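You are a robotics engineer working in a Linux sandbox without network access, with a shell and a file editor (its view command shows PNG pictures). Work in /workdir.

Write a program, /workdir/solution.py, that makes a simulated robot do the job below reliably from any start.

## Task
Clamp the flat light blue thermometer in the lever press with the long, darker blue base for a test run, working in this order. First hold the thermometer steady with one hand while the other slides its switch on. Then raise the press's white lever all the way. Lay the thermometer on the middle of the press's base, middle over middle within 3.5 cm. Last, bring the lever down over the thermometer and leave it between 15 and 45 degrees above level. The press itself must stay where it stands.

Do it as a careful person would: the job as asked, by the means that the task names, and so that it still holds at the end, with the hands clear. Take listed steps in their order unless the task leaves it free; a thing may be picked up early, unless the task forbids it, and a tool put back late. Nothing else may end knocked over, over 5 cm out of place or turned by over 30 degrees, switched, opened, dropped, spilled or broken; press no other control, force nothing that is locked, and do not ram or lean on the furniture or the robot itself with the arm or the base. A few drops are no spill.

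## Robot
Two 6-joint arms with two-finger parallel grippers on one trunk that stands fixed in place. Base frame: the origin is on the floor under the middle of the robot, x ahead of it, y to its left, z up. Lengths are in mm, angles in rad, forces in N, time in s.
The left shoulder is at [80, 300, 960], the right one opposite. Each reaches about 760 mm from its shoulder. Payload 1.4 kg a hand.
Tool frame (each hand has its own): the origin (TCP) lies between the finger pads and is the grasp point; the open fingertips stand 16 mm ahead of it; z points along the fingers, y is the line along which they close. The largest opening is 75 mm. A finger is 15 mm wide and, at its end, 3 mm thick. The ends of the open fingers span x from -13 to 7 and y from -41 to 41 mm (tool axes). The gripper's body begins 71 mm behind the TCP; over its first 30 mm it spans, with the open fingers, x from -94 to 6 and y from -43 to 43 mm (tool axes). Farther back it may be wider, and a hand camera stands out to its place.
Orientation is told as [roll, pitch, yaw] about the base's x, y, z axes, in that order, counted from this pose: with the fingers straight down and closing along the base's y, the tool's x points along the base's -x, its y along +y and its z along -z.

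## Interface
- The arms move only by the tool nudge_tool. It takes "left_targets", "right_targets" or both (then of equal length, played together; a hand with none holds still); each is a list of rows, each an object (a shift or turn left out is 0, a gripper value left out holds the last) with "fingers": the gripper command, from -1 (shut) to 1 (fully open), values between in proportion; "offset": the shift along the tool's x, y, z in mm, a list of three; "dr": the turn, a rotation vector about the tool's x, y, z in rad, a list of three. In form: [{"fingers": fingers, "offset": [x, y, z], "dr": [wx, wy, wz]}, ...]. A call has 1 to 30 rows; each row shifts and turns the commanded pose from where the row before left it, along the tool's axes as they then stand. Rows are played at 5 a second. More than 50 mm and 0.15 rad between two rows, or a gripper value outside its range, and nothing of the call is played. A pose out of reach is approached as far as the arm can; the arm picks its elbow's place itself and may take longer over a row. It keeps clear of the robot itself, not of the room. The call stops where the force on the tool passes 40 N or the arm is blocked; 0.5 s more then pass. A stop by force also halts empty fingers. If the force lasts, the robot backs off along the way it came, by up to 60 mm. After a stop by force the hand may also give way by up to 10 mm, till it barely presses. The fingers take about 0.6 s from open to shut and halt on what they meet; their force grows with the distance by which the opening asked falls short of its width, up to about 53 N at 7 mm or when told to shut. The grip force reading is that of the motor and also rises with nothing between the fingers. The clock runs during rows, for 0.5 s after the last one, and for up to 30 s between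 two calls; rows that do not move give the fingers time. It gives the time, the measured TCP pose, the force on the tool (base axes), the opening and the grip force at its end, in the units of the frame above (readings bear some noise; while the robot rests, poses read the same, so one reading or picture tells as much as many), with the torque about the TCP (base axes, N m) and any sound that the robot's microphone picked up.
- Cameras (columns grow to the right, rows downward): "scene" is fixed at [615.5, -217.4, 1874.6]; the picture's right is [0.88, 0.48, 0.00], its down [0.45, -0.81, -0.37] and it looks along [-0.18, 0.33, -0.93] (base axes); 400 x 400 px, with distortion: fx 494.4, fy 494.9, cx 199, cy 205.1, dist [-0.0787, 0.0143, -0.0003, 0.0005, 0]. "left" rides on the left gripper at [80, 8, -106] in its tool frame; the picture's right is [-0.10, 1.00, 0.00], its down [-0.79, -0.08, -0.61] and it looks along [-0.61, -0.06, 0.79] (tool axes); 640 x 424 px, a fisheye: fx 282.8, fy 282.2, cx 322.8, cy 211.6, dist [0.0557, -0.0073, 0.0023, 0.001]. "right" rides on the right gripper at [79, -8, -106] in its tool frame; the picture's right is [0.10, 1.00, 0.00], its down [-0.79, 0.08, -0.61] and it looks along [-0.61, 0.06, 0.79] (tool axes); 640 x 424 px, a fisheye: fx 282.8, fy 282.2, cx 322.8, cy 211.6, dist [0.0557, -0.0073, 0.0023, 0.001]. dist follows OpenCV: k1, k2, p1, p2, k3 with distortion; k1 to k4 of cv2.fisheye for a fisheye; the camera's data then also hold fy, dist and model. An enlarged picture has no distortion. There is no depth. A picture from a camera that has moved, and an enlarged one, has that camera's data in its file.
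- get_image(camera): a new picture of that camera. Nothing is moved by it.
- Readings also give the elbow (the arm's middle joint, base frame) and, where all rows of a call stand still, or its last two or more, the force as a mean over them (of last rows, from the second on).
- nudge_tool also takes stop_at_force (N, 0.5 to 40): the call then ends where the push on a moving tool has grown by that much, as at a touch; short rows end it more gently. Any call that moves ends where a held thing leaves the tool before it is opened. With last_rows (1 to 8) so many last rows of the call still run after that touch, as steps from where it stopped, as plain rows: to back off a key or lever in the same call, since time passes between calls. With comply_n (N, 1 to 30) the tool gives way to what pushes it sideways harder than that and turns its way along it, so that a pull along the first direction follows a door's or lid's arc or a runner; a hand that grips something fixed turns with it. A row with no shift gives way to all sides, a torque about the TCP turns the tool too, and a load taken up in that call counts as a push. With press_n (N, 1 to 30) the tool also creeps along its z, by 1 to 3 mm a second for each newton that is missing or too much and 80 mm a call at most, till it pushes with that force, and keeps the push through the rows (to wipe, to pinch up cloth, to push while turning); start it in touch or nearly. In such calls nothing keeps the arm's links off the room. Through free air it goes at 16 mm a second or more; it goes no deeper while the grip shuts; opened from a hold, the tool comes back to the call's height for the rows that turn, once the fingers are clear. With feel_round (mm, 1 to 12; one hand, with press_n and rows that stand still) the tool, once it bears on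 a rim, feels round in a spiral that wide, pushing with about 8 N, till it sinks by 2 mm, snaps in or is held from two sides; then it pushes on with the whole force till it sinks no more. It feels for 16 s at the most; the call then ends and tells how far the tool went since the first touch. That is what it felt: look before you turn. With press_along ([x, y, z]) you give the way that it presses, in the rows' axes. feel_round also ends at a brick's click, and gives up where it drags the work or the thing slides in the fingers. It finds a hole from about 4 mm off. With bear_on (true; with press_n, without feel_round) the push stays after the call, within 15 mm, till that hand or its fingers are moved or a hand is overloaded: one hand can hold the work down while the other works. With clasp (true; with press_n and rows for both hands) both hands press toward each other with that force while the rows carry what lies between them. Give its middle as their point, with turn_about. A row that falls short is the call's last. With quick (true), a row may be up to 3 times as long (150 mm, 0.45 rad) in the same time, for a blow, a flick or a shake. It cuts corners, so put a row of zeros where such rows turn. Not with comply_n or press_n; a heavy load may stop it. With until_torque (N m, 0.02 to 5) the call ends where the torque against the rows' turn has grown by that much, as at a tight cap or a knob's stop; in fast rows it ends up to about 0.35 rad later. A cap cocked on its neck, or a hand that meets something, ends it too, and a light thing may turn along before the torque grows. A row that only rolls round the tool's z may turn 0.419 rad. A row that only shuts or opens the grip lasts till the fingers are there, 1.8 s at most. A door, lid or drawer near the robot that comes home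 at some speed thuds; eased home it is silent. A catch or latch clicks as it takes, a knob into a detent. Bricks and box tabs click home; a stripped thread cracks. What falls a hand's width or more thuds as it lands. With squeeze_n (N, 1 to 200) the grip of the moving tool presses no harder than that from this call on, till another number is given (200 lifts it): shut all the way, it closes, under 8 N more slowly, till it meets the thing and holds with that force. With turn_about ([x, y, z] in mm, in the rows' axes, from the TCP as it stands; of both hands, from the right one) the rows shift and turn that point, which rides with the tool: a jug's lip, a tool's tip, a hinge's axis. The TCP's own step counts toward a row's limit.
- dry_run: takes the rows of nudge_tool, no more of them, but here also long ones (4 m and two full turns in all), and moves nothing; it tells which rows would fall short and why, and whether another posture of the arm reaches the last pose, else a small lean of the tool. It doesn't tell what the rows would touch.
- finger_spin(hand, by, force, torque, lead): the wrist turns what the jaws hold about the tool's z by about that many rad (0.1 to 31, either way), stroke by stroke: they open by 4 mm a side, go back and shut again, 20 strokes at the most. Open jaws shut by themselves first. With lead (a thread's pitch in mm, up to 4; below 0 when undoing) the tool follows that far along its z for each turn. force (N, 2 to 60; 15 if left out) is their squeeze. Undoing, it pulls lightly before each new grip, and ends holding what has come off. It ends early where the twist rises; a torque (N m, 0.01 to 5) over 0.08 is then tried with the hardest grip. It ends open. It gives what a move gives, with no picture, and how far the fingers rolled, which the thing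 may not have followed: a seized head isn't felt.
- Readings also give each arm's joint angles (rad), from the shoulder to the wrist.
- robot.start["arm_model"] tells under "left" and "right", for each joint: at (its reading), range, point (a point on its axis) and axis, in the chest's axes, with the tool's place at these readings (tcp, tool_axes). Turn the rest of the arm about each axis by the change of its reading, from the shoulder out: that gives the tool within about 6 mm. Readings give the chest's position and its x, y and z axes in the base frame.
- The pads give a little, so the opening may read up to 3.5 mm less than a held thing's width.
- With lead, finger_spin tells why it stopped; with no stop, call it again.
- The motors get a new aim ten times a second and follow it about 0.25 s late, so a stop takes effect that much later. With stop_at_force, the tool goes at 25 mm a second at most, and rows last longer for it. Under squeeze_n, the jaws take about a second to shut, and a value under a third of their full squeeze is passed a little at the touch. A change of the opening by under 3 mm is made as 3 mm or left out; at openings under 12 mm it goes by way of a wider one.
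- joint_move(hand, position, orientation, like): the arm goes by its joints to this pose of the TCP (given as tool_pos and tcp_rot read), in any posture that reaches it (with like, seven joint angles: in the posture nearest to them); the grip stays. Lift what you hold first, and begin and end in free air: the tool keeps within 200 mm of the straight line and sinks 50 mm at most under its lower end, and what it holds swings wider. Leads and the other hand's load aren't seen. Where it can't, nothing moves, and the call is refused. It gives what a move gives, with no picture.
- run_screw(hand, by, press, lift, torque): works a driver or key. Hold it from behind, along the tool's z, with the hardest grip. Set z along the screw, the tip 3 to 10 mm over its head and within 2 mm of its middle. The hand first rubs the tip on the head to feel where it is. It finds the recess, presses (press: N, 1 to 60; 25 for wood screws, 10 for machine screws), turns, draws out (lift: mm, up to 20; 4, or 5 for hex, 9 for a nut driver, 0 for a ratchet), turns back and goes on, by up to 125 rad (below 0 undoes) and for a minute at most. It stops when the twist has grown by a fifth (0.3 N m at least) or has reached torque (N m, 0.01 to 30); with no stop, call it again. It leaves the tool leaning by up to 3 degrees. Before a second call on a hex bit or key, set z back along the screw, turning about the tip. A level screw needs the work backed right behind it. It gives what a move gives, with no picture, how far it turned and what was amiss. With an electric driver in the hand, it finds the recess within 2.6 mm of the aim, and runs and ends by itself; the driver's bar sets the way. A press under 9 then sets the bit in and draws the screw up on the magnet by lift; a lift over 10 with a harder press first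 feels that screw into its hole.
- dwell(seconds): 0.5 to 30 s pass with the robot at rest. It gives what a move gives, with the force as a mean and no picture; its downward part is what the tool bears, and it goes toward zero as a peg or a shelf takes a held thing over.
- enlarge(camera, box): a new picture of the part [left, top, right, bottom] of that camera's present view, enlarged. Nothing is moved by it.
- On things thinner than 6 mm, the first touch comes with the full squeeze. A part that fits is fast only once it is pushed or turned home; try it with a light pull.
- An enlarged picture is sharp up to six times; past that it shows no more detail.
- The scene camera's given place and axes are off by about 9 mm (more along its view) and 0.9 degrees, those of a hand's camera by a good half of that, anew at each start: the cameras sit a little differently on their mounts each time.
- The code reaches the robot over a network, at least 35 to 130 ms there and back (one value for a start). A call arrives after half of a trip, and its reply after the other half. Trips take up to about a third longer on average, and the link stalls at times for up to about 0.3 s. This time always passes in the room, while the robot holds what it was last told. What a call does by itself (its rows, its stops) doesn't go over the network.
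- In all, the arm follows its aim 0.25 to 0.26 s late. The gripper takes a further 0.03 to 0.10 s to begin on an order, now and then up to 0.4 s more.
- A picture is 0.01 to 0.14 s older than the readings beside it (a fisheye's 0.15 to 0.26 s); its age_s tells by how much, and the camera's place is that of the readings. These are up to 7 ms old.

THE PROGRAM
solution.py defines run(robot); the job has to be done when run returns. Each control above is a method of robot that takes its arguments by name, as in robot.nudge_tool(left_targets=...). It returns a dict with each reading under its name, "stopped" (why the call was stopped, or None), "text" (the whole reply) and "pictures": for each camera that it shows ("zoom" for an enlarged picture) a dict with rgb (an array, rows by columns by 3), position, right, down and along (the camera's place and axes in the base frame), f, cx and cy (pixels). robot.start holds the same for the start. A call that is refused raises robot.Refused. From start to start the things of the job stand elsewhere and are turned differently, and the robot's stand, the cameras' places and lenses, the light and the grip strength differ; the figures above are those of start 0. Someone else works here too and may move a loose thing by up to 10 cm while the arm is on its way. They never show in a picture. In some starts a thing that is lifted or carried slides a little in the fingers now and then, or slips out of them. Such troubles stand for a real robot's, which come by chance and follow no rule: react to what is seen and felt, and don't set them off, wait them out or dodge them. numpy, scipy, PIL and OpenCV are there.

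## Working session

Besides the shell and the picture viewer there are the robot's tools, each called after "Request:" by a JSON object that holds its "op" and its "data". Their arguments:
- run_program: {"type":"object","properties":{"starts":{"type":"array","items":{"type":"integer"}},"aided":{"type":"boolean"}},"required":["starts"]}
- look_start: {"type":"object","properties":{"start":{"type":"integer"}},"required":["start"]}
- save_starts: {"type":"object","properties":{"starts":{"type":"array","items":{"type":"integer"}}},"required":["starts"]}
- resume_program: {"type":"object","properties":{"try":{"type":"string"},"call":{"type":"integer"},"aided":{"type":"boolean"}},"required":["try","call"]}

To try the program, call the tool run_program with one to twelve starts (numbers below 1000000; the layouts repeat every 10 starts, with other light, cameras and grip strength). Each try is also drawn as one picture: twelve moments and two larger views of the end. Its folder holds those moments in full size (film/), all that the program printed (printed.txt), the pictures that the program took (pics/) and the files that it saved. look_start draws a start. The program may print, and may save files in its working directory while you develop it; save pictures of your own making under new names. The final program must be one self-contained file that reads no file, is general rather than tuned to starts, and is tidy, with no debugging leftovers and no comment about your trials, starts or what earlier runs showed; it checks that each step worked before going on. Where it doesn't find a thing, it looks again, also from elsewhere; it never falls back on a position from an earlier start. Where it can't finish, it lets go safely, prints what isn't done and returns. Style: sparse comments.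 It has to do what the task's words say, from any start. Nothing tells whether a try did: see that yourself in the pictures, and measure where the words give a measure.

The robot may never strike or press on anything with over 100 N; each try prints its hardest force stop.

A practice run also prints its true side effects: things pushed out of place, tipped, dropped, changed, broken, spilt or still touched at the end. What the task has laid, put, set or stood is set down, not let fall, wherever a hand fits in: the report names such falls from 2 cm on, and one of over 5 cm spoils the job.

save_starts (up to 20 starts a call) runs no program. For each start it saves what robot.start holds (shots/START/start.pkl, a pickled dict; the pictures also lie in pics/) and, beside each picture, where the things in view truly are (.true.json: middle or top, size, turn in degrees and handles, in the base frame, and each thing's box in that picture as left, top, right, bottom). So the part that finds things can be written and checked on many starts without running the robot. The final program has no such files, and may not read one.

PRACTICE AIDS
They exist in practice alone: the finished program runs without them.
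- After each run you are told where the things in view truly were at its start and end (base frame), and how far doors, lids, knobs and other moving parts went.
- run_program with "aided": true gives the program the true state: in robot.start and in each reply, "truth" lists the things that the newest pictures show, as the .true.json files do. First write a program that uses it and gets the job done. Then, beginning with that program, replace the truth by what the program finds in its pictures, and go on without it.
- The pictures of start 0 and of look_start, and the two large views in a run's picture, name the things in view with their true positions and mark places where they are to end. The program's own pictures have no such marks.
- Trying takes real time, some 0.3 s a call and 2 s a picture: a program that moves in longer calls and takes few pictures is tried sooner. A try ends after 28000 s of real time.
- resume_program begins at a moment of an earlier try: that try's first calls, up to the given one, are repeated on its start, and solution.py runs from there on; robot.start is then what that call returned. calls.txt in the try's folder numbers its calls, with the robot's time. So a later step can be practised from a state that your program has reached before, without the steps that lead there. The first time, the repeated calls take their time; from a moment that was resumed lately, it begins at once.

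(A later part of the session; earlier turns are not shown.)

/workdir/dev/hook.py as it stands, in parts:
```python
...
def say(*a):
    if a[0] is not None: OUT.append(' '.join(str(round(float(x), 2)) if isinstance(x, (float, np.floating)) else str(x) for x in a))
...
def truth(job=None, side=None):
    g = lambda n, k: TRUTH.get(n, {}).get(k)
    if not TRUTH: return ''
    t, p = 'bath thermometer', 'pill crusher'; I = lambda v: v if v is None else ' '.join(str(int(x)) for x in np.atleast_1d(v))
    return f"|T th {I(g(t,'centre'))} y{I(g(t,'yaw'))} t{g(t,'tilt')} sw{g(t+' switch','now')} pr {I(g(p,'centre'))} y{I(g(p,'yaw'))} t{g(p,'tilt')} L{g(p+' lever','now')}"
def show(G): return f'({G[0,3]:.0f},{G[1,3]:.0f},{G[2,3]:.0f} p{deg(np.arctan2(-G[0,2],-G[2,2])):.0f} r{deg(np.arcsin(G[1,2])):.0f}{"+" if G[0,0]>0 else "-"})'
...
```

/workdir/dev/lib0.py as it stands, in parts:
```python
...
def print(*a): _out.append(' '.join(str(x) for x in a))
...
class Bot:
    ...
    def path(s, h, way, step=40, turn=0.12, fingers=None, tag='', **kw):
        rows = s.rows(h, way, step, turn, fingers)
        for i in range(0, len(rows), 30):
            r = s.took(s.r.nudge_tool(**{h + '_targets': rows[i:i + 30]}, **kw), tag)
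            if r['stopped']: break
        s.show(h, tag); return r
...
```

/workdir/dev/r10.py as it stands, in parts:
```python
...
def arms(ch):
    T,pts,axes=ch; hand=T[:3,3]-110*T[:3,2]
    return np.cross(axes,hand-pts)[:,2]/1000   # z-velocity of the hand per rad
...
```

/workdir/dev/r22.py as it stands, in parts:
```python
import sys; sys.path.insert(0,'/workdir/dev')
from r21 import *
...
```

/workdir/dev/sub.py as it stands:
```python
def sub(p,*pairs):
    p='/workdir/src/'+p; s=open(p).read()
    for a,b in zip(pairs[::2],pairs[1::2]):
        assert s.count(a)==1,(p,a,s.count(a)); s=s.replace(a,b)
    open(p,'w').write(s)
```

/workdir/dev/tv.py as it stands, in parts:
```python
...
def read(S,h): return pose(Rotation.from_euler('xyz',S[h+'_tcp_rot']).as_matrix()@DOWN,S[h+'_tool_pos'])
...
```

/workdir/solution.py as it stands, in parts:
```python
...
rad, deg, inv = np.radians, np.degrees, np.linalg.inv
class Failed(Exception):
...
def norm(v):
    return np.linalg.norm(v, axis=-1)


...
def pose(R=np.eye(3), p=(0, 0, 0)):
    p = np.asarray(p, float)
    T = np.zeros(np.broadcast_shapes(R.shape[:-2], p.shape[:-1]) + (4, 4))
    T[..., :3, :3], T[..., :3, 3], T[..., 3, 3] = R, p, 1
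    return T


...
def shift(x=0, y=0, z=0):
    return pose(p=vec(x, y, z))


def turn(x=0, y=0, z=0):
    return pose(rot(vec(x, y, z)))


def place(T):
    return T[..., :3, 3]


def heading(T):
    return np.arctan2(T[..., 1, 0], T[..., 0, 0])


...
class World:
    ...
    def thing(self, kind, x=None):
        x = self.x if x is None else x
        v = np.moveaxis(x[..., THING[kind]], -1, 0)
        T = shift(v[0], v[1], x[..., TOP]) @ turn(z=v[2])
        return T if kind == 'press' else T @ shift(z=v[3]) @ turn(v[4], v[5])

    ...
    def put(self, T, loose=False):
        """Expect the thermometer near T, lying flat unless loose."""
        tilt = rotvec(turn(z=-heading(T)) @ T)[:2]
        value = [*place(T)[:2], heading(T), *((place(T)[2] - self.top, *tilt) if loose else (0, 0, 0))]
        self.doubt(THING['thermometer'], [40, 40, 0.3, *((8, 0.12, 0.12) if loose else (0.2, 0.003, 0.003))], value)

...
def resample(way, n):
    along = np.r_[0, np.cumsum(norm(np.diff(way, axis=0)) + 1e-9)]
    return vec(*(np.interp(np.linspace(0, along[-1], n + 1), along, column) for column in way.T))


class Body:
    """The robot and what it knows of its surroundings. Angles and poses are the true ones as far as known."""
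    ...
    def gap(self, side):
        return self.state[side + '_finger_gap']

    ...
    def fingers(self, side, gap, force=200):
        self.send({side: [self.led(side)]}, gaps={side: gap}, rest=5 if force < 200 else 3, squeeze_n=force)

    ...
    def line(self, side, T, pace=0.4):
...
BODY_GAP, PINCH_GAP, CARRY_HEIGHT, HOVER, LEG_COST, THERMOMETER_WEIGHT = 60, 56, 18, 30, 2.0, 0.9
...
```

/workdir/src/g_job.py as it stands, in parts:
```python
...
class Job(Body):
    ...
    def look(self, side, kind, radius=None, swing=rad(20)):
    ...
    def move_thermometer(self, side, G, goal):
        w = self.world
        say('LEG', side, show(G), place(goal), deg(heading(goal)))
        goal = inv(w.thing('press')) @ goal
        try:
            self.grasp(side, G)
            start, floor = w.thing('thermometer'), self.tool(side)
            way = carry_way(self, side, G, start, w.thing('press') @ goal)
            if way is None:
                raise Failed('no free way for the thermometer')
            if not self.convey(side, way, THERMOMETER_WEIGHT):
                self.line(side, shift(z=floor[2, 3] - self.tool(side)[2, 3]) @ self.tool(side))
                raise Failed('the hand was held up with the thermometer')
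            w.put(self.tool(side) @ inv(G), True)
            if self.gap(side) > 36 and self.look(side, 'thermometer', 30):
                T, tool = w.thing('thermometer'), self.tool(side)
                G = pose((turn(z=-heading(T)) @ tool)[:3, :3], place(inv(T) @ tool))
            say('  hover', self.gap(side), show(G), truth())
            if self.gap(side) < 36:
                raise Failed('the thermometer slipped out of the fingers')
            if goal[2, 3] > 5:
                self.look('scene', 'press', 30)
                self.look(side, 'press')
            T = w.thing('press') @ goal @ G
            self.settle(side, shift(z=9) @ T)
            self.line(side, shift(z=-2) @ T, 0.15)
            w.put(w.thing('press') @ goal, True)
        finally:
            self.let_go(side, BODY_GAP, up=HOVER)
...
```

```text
truly, parts that move: bath thermometer switch slides from 0 (shut) to 13 (open) mm: 0 at the start, 0 to 13 on the way, 13 at the end; pill crusher lever turns from 0 (shut) to 80 (open) degrees: -0 at the start, -0 to 80 on the way, 30.5 at the end; heated hair brush switch slides from 0 (shut) to 13 (open) mm: -0 at the start, -0 to -0 on the way, -0 at the end; nail lamp start button slides from 0 (shut) to 3 (open) mm: -0 at the start, -0 to -0 on the way, -0 at the end; left vanity bench cupboard door turns from 0 (shut) to 94 (open) degrees: 0 at the start, 0 to 0 on the way, 0 at the end; powder compact lid turns from 0 (shut) to 125 (open) degrees: -0 at the start, -0 to -0 on the way, -0 at the end; make-up mirror switch slides from 0 (shut) to 13 (open) mm: 0 at the start, 0 to 0 on the way, 0 at the end; brush washer start button slides from 0 (shut) to 3 (open) mm: -0 at the start, -0 to -0 on the way, -0 at the end

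start 256: the program ran to its end; ended at 441 s after 253 calls; force stops 0; side effects: none; picture: runs/030_start256/film.png
truly, at the start (base frame, mm): bath thermometer middle [535.0, -257.0, 891.0], turned -90.0 degrees; bath thermometer switch middle [500.0, -251.0, 907.0], slid to 0.0 (shut 0.0, open 13.0); pill crusher lever middle [546.0, 5.0, 926.0], turned to -0.0 degrees (shut 0.0, open 80.0); pill crusher middle [541.0, 2.0, 910.0], turned 29.0 degrees; brush cup middle [548.0, -580.0, 928.0], turned 0.0 degrees; press-on nail holder middle [678.0, 230.0, 894.0], turned -90.0 degrees; heated hair brush switch middle [698.0, -321.0, 916.0], slid to -0.0 (shut 0.0, open 13.0); heat mat middle [698.0, -230.0, 881.0], turned -90.0 degrees; nail lamp start button middle [693.0, 365.0, 968.0], slid to -0.0 (shut 0.0, open 3.0); heated hair brush middle [698.0, -230.0, 901.0], turned -90.0 degrees; left vanity bench cupboard door middle [437.0, 330.0, 495.0], turned to 0.0 degrees (shut 0.0, open 94.0); comb middle [683.0, -500.0, 883.0], turned -90.0 degrees; press-on nail holder middle [733.0, 230.0, 894.0], turned -90.0 degrees; powder brush middle [520.0, -700.0, 888.0], turned 0.0 degrees; nail lamp middle [723.0, 410.0, 922.0], turned -90.0 degrees; right vanity bench cupboard door middle [437.0, -130.0, 495.0], turned to 0.0 degrees (shut 0.0, open 94.0)
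truly, at the end (base frame, mm): bath thermometer middle [532.0, -10.0, 905.0], turned -168.0 degrees; bath thermometer switch middle [518.0, 23.0, 921.0], slid to 13.0 (shut 0.0, open 13.0); pill crusher lever middle [556.0, 10.0, 970.0], turned to 33.0 degrees (shut 0.0, open 80.0); pill crusher middle [542.0, 2.0, 910.0], turned 28.0 degrees; brush cup middle [548.0, -580.0, 928.0], turned 0.0 degrees; nail lamp start button middle [693.0, 365.0, 968.0], slid to -0.0 (shut 0.0, open 3.0); press-on nail holder middle [678.0, 230.0, 894.0], turned -90.0 degrees; heated hair brush switch middle [698.0, -321.0, 916.0], slid to -0.0 (shut 0.0, open 13.0); heated hair brush middle [698.0, -230.0, 901.0], turned -90.0 degrees; heat mat middle [698.0, -230.0, 881.0], turned -90.0 degrees; press-on nail holder middle [733.0, 230.0, 894.0], turned -90.0 degrees; nail lamp middle [723.0, 410.0, 922.0], turned -90.0 degrees
truly, parts that move: bath thermometer switch slides from 0 (shut) to 13 (open) mm: 0 at the start, 0 to 13 on the way, 13 at the end; pill crusher lever turns from 0 (shut) to 80 (open) degrees: -0 at the start, -0 to 80 on the way, 33 at the end; heated hair brush switch slides from 0 (shut) to 13 (open) mm: -0 at the start, -0 to -0 on the way, -0 at the end; nail lamp start button slides from 0 (shut) to 3 (open) mm: -0 at the start, -0 to -0 on the way, -0 at the end; left vanity bench cupboard door turns from 0 (shut) to 94 (open) degrees: 0 at the start, 0 to 0 on the way, 0 at the end; right vanity bench cupboard door turns from 0 (shut) to 94 (open) degrees: 0 at the start, 0 to 0 on the way, 0 at the end; powder compact lid turns from 0 (shut) to 125 (open) degrees: -0 at the start, -0 to -0 on the way, -0 at the end; make-up mirror switch slides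 from 0 (shut) to 13 (open) mm: 0 at the start, 0 to 0 on the way, 0 at the end

start 257: the program ran to its end; ended at 463 s after 266 calls; force stops 0; side effects: none; picture: runs/030_start257/film.png
truly, at the start (base frame, mm): bath thermometer middle [545.0, -65.0, 891.0], turned -90.0 degrees; bath thermometer switch middle [510.0, -59.0, 907.0], slid to 0.0 (shut 0.0, open 13.0); pill crusher lever middle [519.0, 58.0, 926.0], turned to -0.0 degrees (shut 0.0, open 80.0); pill crusher middle [514.0, 56.0, 910.0], turned 22.0 degrees; brush cup middle [548.0, -530.0, 928.0], turned 0.0 degrees; press-on nail holder middle [678.0, 280.0, 894.0], turned -90.0 degrees; heated hair brush switch middle [698.0, -271.0, 916.0], slid to -0.0 (shut 0.0, open 13.0); powder brush middle [520.0, -650.0, 888.0], turned 0.0 degrees; comb middle [683.0, -450.0, 883.0], turned -90.0 degrees; heat mat middle [698.0, -180.0, 881.0], turned -90.0 degrees; nail lamp start button middle [693.0, 415.0, 968.0], slid to -0.0 (shut 0.0, open 3.0); heated hair brush middle [698.0, -180.0, 901.0], turned -90.0 degrees; left vanity bench cupboard door middle [437.0, 380.0, 495.0], turned to 0.0 degrees (shut 0.0, open 94.0); press-on nail holder middle [733.0, 280.0, 894.0], turned -90.0 degrees; powder brush middle [520.0, -685.0, 888.0], turned 0.0 degrees
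truly, at the end (base frame, mm): bath thermometer middle [494.0, 50.0, 905.0], turned 169.0 degrees; bath thermometer switch middle [494.0, 86.0, 921.0], slid to 13.0 (shut 0.0, open 13.0); pill crusher lever middle [526.0, 61.0, 968.0], turned to 31.3 degrees (shut 0.0, open 80.0); pill crusher middle [512.0, 56.0, 910.0], turned 19.0 degrees; brush cup middle [548.0, -530.0, 928.0], turned 0.0 degrees; heated hair brush switch middle [698.0, -271.0, 916.0], slid to -0.0 (shut 0.0, open 13.0); press-on nail holder middle [678.0, 280.0, 894.0], turned -90.0 degrees; nail lamp start button middle [693.0, 415.0, 968.0], slid to -0.0 (shut 0.0, open 3.0); heat mat middle [698.0, -180.0, 881.0], turned -90.0 degrees; heated hair brush middle [698.0, -180.0, 901.0], turned -90.0 degrees; comb middle [683.0, -450.0, 883.0], turned -90.0 degrees; powder brush middle [520.0, -650.0, 888.0], turned 0.0 degrees; press-on nail holder middle [733.0, 280.0, 894.0], turned -90.0 degrees
truly, parts that move: bath thermometer switch slides from 0 (shut) to 13 (open) mm: 0 at the start, 0 to 13 on the way, 13 at the end; pill crusher lever turns from 0 (shut) to 80 (open) degrees: -0 at the start, -0 to 80 on the way, 31.3 at the end; heated hair brush switch slides from 0 (shut) to 13 (open) mm: -0 at the start, -0 to -0 on the way, -0 at the end; nail lamp start button slides from 0 (shut) to 3 (open) mm: -0 at the start, -0 to -0 on the way, -0 at the end; left vanity bench cupboard door turns from 0 (shut) to 94 (open) degrees: 0 at the start, 0 to 0 on the way, 0 at the end; powder compact lid turns from 0 (shut) to 125 (open) degrees: -0 at the start, -0 to -0 on the way, -0 at the end; make-up mirror switch slides from 0 (shut) to 13 (open) mm: 0 at the start, 0 to 0 on the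 way, 0 at the end; felt bit turns from 0 (shut) to 360 (open) degrees: -0 at the start, -0 to -0 on the way, -0 at the end

start 258: the program ran to its end; ended at 441 s after 278 calls; force stops 0; side effects: none; picture: runs/030_start258/film.png
truly, at the start (base frame, mm): bath thermometer middle [628.0, -113.0, 891.0], turned -90.0 degrees; bath thermometer switch middle [593.0, -107.0, 907.0], slid to 0.0 (shut 0.0, open 13.0); pill crusher lever middle [614.0, 81.0, 926.0], turned to -0.0 degrees (shut 0.0, open 80.0); pill crusher middle [609.0, 78.0, 910.0], turned 35.0 degrees; brush cup middle [598.0, -530.0, 928.0], turned 0.0 degrees; press-on nail holder middle [728.0, 280.0, 894.0], turned -90.0 degrees; heated hair brush switch middle [748.0, -271.0, 916.0], slid to -0.0 (shut 0.0, open 13.0); comb middle [733.0, -450.0, 883.0], turned -90.0 degrees; heat mat middle [748.0, -180.0, 881.0], turned -90.0 degrees; nail lamp start button middle [743.0, 415.0, 968.0], slid to -0.0 (shut 0.0, open 3.0); heated hair brush middle [748.0, -180.0, 901.0], turned -90.0 degrees; powder brush middle [570.0, -650.0, 888.0], turned 0.0 degrees; press-on nail holder middle [783.0, 280.0, 894.0], turned -90.0 degrees; left vanity bench cupboard door middle [487.0, 380.0, 495.0], turned to 0.0 degrees (shut 0.0, open 94.0); powder brush middle [570.0, -685.0, 888.0], turned 0.0 degrees; nail lamp middle [773.0, 460.0, 922.0], turned -90.0 degrees
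truly, at the end (base frame, mm): bath thermometer middle [603.0, 68.0, 905.0], turned -126.0 degrees; bath thermometer switch middle [571.0, 82.0, 921.0], slid to 13.0 (shut 0.0, open 13.0); pill crusher lever middle [624.0, 88.0, 969.0], turned to 32.6 degrees (shut 0.0, open 80.0); pill crusher middle [611.0, 80.0, 910.0], turned 34.0 degrees; brush cup middle [598.0, -530.0, 928.0], turned 0.0 degrees; press-on nail holder middle [728.0, 280.0, 894.0], turned -90.0 degrees; nail lamp start button middle [743.0, 415.0, 968.0], slid to -0.0 (shut 0.0, open 3.0); heat mat middle [748.0, -180.0, 881.0], turned -90.0 degrees; comb middle [733.0, -450.0, 883.0], turned -90.0 degrees; heated hair brush middle [748.0, -180.0, 901.0], turned -90.0 degrees; press-on nail holder middle [783.0, 280.0, 894.0], turned -90.0 degrees; powder brush middle [570.0, -650.0, 888.0], turned 0.0 degrees; nail lamp middle [773.0, 460.0, 922.0], turned -90.0 degrees; powder brush middle [570.0, -685.0, 888.0], turned 0.0 degrees
truly, parts that move: bath thermometer switch slides from 0 (shut) to 13 (open) mm: 0 at the start, 0 to 13 on the way, 13 at the end; pill crusher lever turns from 0 (shut) to 80 (open) degrees: -0 at the start, -0 to 80 on the way, 32.6 at the end; heated hair brush switch slides from 0 (shut) to 13 (open) mm: -0 at the start, -0 to -0 on the way, -0 at the end; nail lamp start button slides from 0 (shut) to 3 (open) mm: -0 at the start, -0 to -0 on the way, -0 at the end; left vanity bench cupboard door turns from 0 (shut) to 94 (open) degrees: 0 at the start, 0 to 0 on the way, 0 at the end; powder compact lid turns from 0 (shut) to 125 (open) degrees: -0 at the start, -0 to -0 on the way, -0 at the end; make-up mirror switch slides from 0 (shut) to 13 (open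) mm: 0 at the start, 0 to 0 on the way, 0 at the end; brush washer start button slides from 0 (shut) to 3 (open) mm: -0 at the start, -0 to -0 on the way, -0 at the end

start 259: the program ran to its end; ended at 536 s after 275 calls; force stops 0; side effects: none; picture: runs/030_start259/film.png
truly, at the start (base frame, mm): bath thermometer middle [445.0, -59.0, 891.0], turned -90.0 degrees; bath thermometer switch middle [410.0, -53.0, 907.0], slid to 0.0 (shut 0.0, open 13.0); pill crusher lever middle [483.0, 103.0, 926.0], turned to -0.0 degrees (shut 0.0, open 80.0); pill crusher middle [480.0, 98.0, 910.0], turned 57.0 degrees; press-on nail holder middle [628.0, 230.0, 894.0], turned -90.0 degrees; heated hair brush switch middle [648.0, -321.0, 916.0], slid to -0.0 (shut 0.0, open 13.0); brush cup middle [498.0, -580.0, 928.0], turned 0.0 degrees; heat mat middle [648.0, -230.0, 881.0], turned -90.0 degrees; heated hair brush middle [648.0, -230.0, 901.0], turned -90.0 degrees; nail lamp start button middle [643.0, 365.0, 968.0], slid to -0.0 (shut 0.0, open 3.0); press-on nail holder middle [683.0, 230.0, 894.0], turned -90.0 degrees; comb middle [633.0, -500.0, 883.0], turned -90.0 degrees; nail lamp middle [673.0, 410.0, 922.0], turned -90.0 degrees; left vanity bench cupboard door middle [387.0, 330.0, 495.0], turned to 0.0 degrees (shut 0.0, open 94.0); powder brush middle [470.0, -700.0, 888.0], turned 0.0 degrees; nail polish bottle middle [646.0, 565.0, 905.0], turned -63.0 degrees
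truly, at the end (base frame, mm): bath thermometer middle [474.0, 85.0, 905.0], turned -115.0 degrees; bath thermometer switch middle [439.0, 94.0, 921.0], slid to 13.0 (shut 0.0, open 13.0); pill crusher lever middle [489.0, 112.0, 969.0], turned to 32.5 degrees (shut 0.0, open 80.0); pill crusher middle [480.0, 99.0, 910.0], turned 56.0 degrees; heated hair brush switch middle [648.0, -321.0, 916.0], slid to -0.0 (shut 0.0, open 13.0); nail lamp start button middle [643.0, 365.0, 968.0], slid to -0.0 (shut 0.0, open 3.0); press-on nail holder middle [628.0, 230.0, 894.0], turned -90.0 degrees; brush cup middle [498.0, -580.0, 928.0], turned 0.0 degrees; heated hair brush middle [648.0, -230.0, 901.0], turned -90.0 degrees; heat mat middle [648.0, -230.0, 881.0], turned -90.0 degrees; comb middle [633.0, -500.0, 883.0], turned -90.0 degrees; press-on nail holder middle [683.0, 230.0, 894.0], turned -90.0 degrees; nail lamp middle [673.0, 410.0, 922.0], turned -90.0 degrees; felt bit middle [748.0, -260.0, 893.0], turned to -0.0 degrees (shut 0.0, open 360.0); nail polish cap middle [646.0, 565.0, 936.0], turned -63.0 degrees; nail polish bottle middle [646.0, 565.0, 905.0], turned -63.0 degrees
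truly, parts that move: bath thermometer switch slides from 0 (shut) to 13 (open) mm: 0 at the start, 0 to 13 on the way, 13 at the end; pill crusher lever turns from 0 (shut) to 80 (open) degrees: -0 at the start, -0 to 80 on the way, 32.5 at the end; heated hair brush switch slides from 0 (shut) to 13 (open) mm: -0 at the start, -0 to -0 on the way, -0 at the end; nail lamp start button slides from 0 (shut) to 3 (open) mm: -0 at the start, -0 to -0 on the way, -0 at the end; left vanity bench cupboard door turns from 0 (shut) to 94 (open) degrees: 0 at the start, 0 to 0 on the way, 0 at the end; powder compact lid turns from 0 (shut) to 125 (open) degrees: -0 at the start, -0 to -0 on the way, -0 at the end; make-up mirror switch slides from 0 (shut) to 13 (open) mm: 0 at the start, 0 to 0 on the way, 0 at the end; brush washer start button slides from 0 (shut) to 3 (open) mm: -0 at the start, -0 to -0 on the way, -0 at the end

start 262: the program ran to its end; ended at 511 s after 297 calls; force stops 0; side effects: none; picture: runs/030_start262/film.png
truly, at the start (base frame, mm): bath thermometer middle [473.0, -78.0, 891.0], turned -90.0 degrees; bath thermometer switch middle [438.0, -72.0, 907.0], slid to 0.0 (shut 0.0, open 13.0); pill crusher lever middle [485.0, 167.0, 926.0], turned to -0.0 degrees (shut 0.0, open 80.0); pill crusher middle [489.0, 163.0, 910.0], turned 134.0 degrees; brush cup middle [498.0, -480.0, 928.0], turned 0.0 degrees; press-on nail holder middle [628.0, 330.0, 894.0], turned -90.0 degrees; powder brush middle [470.0, -600.0, 888.0], turned 0.0 degrees; comb middle [633.0, -400.0, 883.0], turned -90.0 degrees; heated hair brush switch middle [648.0, -221.0, 916.0], slid to -0.0 (shut 0.0, open 13.0); powder brush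 middle [470.0, -635.0, 888.0], turned 0.0 degrees; press-on nail holder middle [683.0, 330.0, 894.0], turned -90.0 degrees; heat mat middle [648.0, -130.0, 881.0], turned -90.0 degrees; nail lamp start button middle [643.0, 465.0, 968.0], slid to -0.0 (shut 0.0, open 3.0); heated hair brush middle [648.0, -130.0, 901.0], turned -90.0 degrees; left vanity bench cupboard door middle [387.0, 430.0, 495.0], turned to 0.0 degrees (shut 0.0, open 94.0); nail lamp middle [673.0, 510.0, 922.0], turned -90.0 degrees
truly, at the end (base frame, mm): bath thermometer middle [491.0, 163.0, 905.0], turned 125.0 degrees; bath thermometer switch middle [516.0, 188.0, 921.0], slid to 13.0 (shut 0.0, open 13.0); pill crusher lever middle [471.0, 183.0, 969.0], turned to 32.1 degrees (shut 0.0, open 80.0); pill crusher middle [482.0, 172.0, 910.0], turned 135.0 degrees; brush cup middle [498.0, -480.0, 928.0], turned 0.0 degrees; press-on nail holder middle [628.0, 330.0, 894.0], turned -90.0 degrees; powder brush middle [470.0, -600.0, 888.0], turned 0.0 degrees; heated hair brush switch middle [648.0, -221.0, 916.0], slid to -0.0 (shut 0.0, open 13.0); nail lamp start button middle [643.0, 465.0, 968.0], slid to -0.0 (shut 0.0, open 3.0); comb middle [633.0, -400.0, 883.0], turned -90.0 degrees; press-on nail holder middle [683.0, 330.0, 894.0], turned -90.0 degrees; powder brush middle [470.0, -635.0, 888.0], turned 0.0 degrees; heat mat middle [648.0, -130.0, 881.0], turned -90.0 degrees; heated hair brush middle [648.0, -130.0, 901.0], turned -90.0 degrees; nail lamp middle [673.0, 510.0, 922.0], turned -90.0 degrees
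truly, parts that move: bath thermometer switch slides from 0 (shut) to 13 (open) mm: 0 at the start, 0 to 13 on the way, 13 at the end; pill crusher lever turns from 0 (shut) to 80 (open) degrees: -0 at the start, -0 to 78 on the way, 32.1 at the end; heated hair brush switch slides from 0 (shut) to 13 (open) mm: -0 at the start, -0 to -0 on the way, -0 at the end; nail lamp start button slides from 0 (shut) to 3 (open) mm: -0 at the start, -0 to -0 on the way, -0 at the end; left vanity bench cupboard door turns from 0 (shut) to 94 (open) degrees: 0 at the start, 0 to 0 on the way, 0 at the end; powder compact lid turns from 0 (shut) to 125 (open) degrees: -0 at the start, -0 to -0 on the way, -0 at the end; brush washer start button slides from 0 (shut) to 3 (open) mm: -0 at the start, -0 to -0 on the way, -0 at the end; felt bit turns from 0 (shut) to 360 (open) degrees: -0 at the start, -0 to -0 on the way, -0 at the end
```

```bash
cd /workdir; for s in 232 250 251 252 253 254 255 256 257 258 259 262; do echo "$s: $(grep -E '^FAILED|!!|sound' runs/030_start$s/out.txt | cut -d'|' -f1 | sed 's/hand out of reach, approached as far as the arm can//; s/FAILED the//' | cut -c1-70 | tr '\n' ';')"; done; grep -E "^STROKE|^  n[0-9]|END|hold|grip" runs/030_start262/out.txt | cut -c1-200 | sed -n 1,16p
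```

```text
232:  thermometer no longer lies as planned ;
250:   !! 171 ['right : row 5 (row 5: the arm would meet the other arm; sho;  !! 172 ['right : row 4 (row 4: the arm would meet the other arm; sho;  !! 176 ['right : row 2 (row 2: the arm would meet the other arm; sho;  !! 181 ['left : row 4 (row 4: joint 4 at its end (1 is at the should; right hand was held up on its way ; right hand did not get to the press ; left hand did not get to the press ;
251:  thermometer no longer lies as planned ; holding hand did not see the press ;
252:  thermometer no longer lies as planned ;
253:  thermometer no longer lies as planned ; right hand did not get to the press ;
254: 
255: 
256:  press or the grip gave way ;
257: 
258: 
259:   !! 47 ['left : row 20 (row 20: the arm would meet the other arm; sho; holding hand did not see the press ; holding hand did not see the press ;
262: 
STROKE 0.05 [30r l19 h18 a3.1 s11 W18- sl25] [50l l18 h16 a3.7 s16 W28+ sl0] [80r l28 h14 a2.0 s14 W18+ sl0] gz [-0.5  0.2 -0.8] hz [-0.4 -0.7 -0.6]
  hold [-55.    6.2  15.2 -52.7   5.5  12.8] [-0.8, -0.5, 18.0] |T th 428 -74 891 y-33 t0 sw13.0 pr 489 163 910 y134 t0 L-0.0
  grip 23.8 |T th 428 -74 891 y-33 t0 sw13.0 pr 489 163 910 y134 t0 L0.0
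  n17 -0:2 -0:6 -0:10 -0:14 2:18 10:16 16:16 23:16 30:16 most 21 astray [ 3.6 -2.6] drift [-2.5  1.1 -1.2] rot [-0.6 -1.1  0.7] ft [24. 19.] tilt 0 dL -1
  END 28.85 |T th 428 -74 891 y-33 t0 sw13.0 pr 490 162 910 y134 t0 L28.7
STROKE 28.85 [49r l27 h14 a2.3 s9 W16+ sl0] [80r l27 h14 a2.0 s23 W18+ sl0] gz [-0.5  0.2 -0.8] hz [ 0.2 -0.6 -0.8]
  hold [-70.8  11.1  16.9 -69.2  12.9  14.1] [2.4, 0.8, 16.6] |T th 428 -74 891 y-33 t0 sw13.0 pr 490 162 910 y134 t0 L28.6
  grip 23.8 |T th 428 -74 891 y-33 t0 sw13.0 pr 490 162 910 y134 t0 L28.5
  n10 29:10 29:10 29:12 29:14 30:16 32:18 36:17 41:16 48:14 most 29 astray [ 1.3 -3.9] drift [-1.9 -0.8  2.1] rot [-1.3  1.4  1. ] ft [23. 18.] tilt 1 dL -3
  END 45.47 |T th 428 -74 891 y-33 t0 sw13.0 pr 487 165 910 y133 t0 L45.4
STROKE 45.47 [80r l27 h14 a2.0 s31 W18+ sl0] gz [-0.3  0.  -1. ] hz [ 0.2 -0.6 -0.8]
  hold [-55.7  19.   14.7 -55.6  18.7  17.6] [-1.9, -0.4, 17.0] |T th 428 -74 891 y-33 t0 sw13.0 pr 487 165 910 y134 t0 L45.3
  grip 21.8 |T th 428 -74 891 y-33 t0 sw13.0 pr 487 165 910 y134 t0 L45.2
  n19 46:8 47:10 47:14 48:18 58:18 67:16 74:14 80:14 82:15 most 16 astray [ 2.1 -3.5] drift [ 3.1 -2.2 -1.4] rot [-1.2  1.5  1. ] ft [23. 22.] tilt 1 dL -4
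  END 78.08 |T th 428 -74 891 y-33 t0 sw13.0 pr 481 172 910 y135 t0 L77.9
STROKE 78.11 [32r l25 h20 a1.1 s12 W20+ sl33] gz [ 0.  0. -1.] hz [ 0.3 -0.5 -0.8]
```

```bash
cd /workdir && grep -l "slipped" runs/*/out.txt; cat runs/0{25,26,27,28,29,30}_*/out.txt 2>/dev/null | grep '^FAILED' | cut -d'|' -f1 | sed 's/left\|right/X/' | sort | uniq -c | sort -rn; python - <<'E'
import glob,re
import numpy as np
D=[]
for f in sorted(glob.glob('/workdir/runs/0[23]*/out.txt')):
    G=None
    for l in open(f):
        m=re.match(r'LEG \w+ \((\S+),(\S+),(\S+) p(\S+) r',l)
        if m: G=np.array([float(v) for v in m.groups()])
        m=re.match(r'  hover (\S+) \((\S+),(\S+),(\S+) p(\S+) r.*? t(\d+)',l)
        if m: D.append((f[14:-8],float(m[1]),*(np.array([float(v) for v in m.groups()[1:5]])-G),int(m[6])))
print(len(D))
for d in D:
    if abs(d[2])>6 or abs(d[4])>5 or d[6]>6 or d[1]<40: print(d[0],np.array(d[1:]))
E
grep -E "^STROKE|^SWITCH|^LEG|miss|FAILED|!!" runs/030_start250/out.txt | cut -c1-140 | sed -n 3,20p
```

```text
     20 FAILED the holding hand did not see the press 
     19 FAILED the X hand did not get to the press 
     15 FAILED the thermometer was not where the fingers went 
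     15 FAILED no free way for the X hand 
     11 FAILED the thermometer no longer lies as planned 
     10 FAILED the lever did not give 
     10 FAILED the arms were stopped at the lever 
      9 FAILED the press was not found 
      7 FAILED the press or the grip gave way 
      4 FAILED the X hand was held up on its way 
      2 FAILED the grip missed the lever 
      1 FAILED the holding hand found no footing on the base 
95
027_start200 [44.1 -7.   0.   5.   0.   7. ]
027_start216 [ 43.6 -25.    8.    2.   -2.    2. ]
028_start235 [43.5 -4.   2.   8.   0.   1. ]
029_start247 [43.7 -7.   0.  -2.  -1.   2. ]
030_start258 [43.7  7.  -1.  -1.   0.   1. ]
STROKE 0.06 [10r l26 h18 a3.5 s6 W18- sl40] [40r l21 h16 a4.7 s19 W20- sl25] [80l l17 h18 a3.2 s20 W24+ sl0] gz [ 0.7 -0.4 -0.6] hz [-0.2  0
STROKE 12.35 [41r l19 h18 a5.3 s24 W18- sl40] [80l l16 h20 a2.9 s32 W26+ sl0] gz [ 0.9 -0.5 -0. ] hz [-0.2  0.8 -0.5]
STROKE 42.76 [52l l19 h20 a3.0 s14 W26+ sl0] [80l l18 h20 a2.5 s55 W26+ sl0] gz [0.5 0.2 0.8] hz [ 0.3 -0.5 -0.8]
  !! 171 ['right hand out of reach, approached as far as the arm can: row 5 (row 5: the arm would meet the other arm; short by 30.0 mm and 0
  !! 172 ['right hand out of reach, approached as far as the arm can: row 4 (row 4: the arm would meet the other arm; short by 4.0 mm and 0.
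  !! 176 ['right hand out of reach, approached as far as the arm can: row 2 (row 2: the arm would meet the other arm; short by 14.0 mm and 0
  !! 181 ['left hand out of reach, approached as far as the arm can: row 4 (row 4: joint 4 at its end (1 is at the shoulder); short by 4.0 m
FAILED the right hand was held up on its way |T th 523 -197 891 y-171 t0 sw13.0 pr 571 121 910 y-23 t0 L42.0
STROKE 42.24 [80l l17 h18 a3.0 s15 W24+ sl0] gz [-0.3  1.  -0. ] hz [ 0.3 -0.5 -0.8]
LEG right (4,-2,21 p-0 r10+) [513.8 -66.  879.4] -60.0
LEG left (-38,0,18 p-30 r0-) [563.2 130.4 893.5] 37.54
STROKE 80.0 [32l l14 h14 a2.3 s17 W30- sl22] gz [-0.3  1.  -0. ] hz [ 0.4 -0.6 -0.7]
  miss [ 0.6 -0.6  6.4] [-0.1 -0.5 -0.8 -0.4  0.   0.1]
FAILED the right hand did not get to the press |T th 558 130 905 y-53 t0 sw13.0 pr 573 120 910 y-23 t0 L79.8
STROKE 79.87 [32l l14 h14 a3.4 s17 W30- sl22] gz [-0.3  1.  -0. ] hz [ 0.4 -0.6 -0.7]
  miss [-3.3 -2.1 -3.6] [-0.  -0.6  0.6 -0.2 -0.2  0.1]
FAILED the left hand did not get to the press |T th 558 130 905 y-53 t0 sw13.0 pr 573 120 910 y-23 t0 L79.8
STROKE 79.9 [32l l11 h16 a3.0 s33 W32- sl33] gz [ 0.  1. -0.] hz [ 0.4 -0.6 -0.7]
```

```bash
cd /workdir && cp -r src /tmp/src_030 && python - <<'E'
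import sys; sys.path.insert(0,'/workdir/dev')
from sub import sub
s=open('/workdir/src/g_job.py').read()
a=s.index("            if not self.convey(side, way, THERMOMETER_WEIGHT):"); z=s.index("            if goal[2, 3] > 5:")
sub('g_job.py', s[a:z],
'''            if not self.convey(side, way, THERMOMETER_WEIGHT) or self.gap(side) < 36:
                w.put(self.tool(side) @ inv(G))
                self.fingers(side, 0, 30)
                if self.gap(side) < 36:
                    raise Failed('the thermometer slipped out of the fingers')
                self.line(side, shift(z=floor - self.tool(side)[2, 3]) @ self.tool(side), 0.15)
                raise Failed('the hand was held up with the thermometer')
            w.put(self.tool(side) @ inv(G), True)
            if self.look(side, 'thermometer', 30):
                T, tool = w.thing('thermometer'), self.tool(side)
                G = pose((turn(z=-heading(T)) @ tool)[:3, :3], place(inv(T) @ tool))
            say('  hover', self.gap(side), show(G), truth())
''',
"""            start, floor = w.thing('thermometer'), self.tool(side)
""", """            start, floor = w.thing('thermometer'), w.top + G[2, 3]
""")
E
cat > dev/x6.py <<'E'


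# ---- test only: let the thermometer go once, near the press
_convey = Body.convey; _dropped = []
def convey(s, side, way, weight):
    w = s.world; G = inv(w.thing('thermometer')) @ s.tool(side)
    way2 = resample(way, 100)
    d = norm(place(inv(w.thing('press')) @ s.arms[side].tool(way2) @ inv(G))[:, :2])
    if _dropped or d[-1] > 40: return _convey(s, side, way, weight)
    at = 35 + int(s.robot.start['right_tool_pos'][2] * 10 + s.robot.start['pictures']['scene']['f'] * 10) % 55
    _dropped.append(1); k = max(3, np.argmax(d < at))
    _convey(s, side, way2[:k:3], weight); s.fingers(side, 58); s.fingers(side, 0, 30)
    s.robot.get_image(camera='scene'); say('DROP', at, truth())
    return False
Body.convey = convey
E
cat src/[a-g]_*.py dev/hook.py dev/x6.py > solution.py; python -m py_compile solution.py
```

```text
(no output)
```

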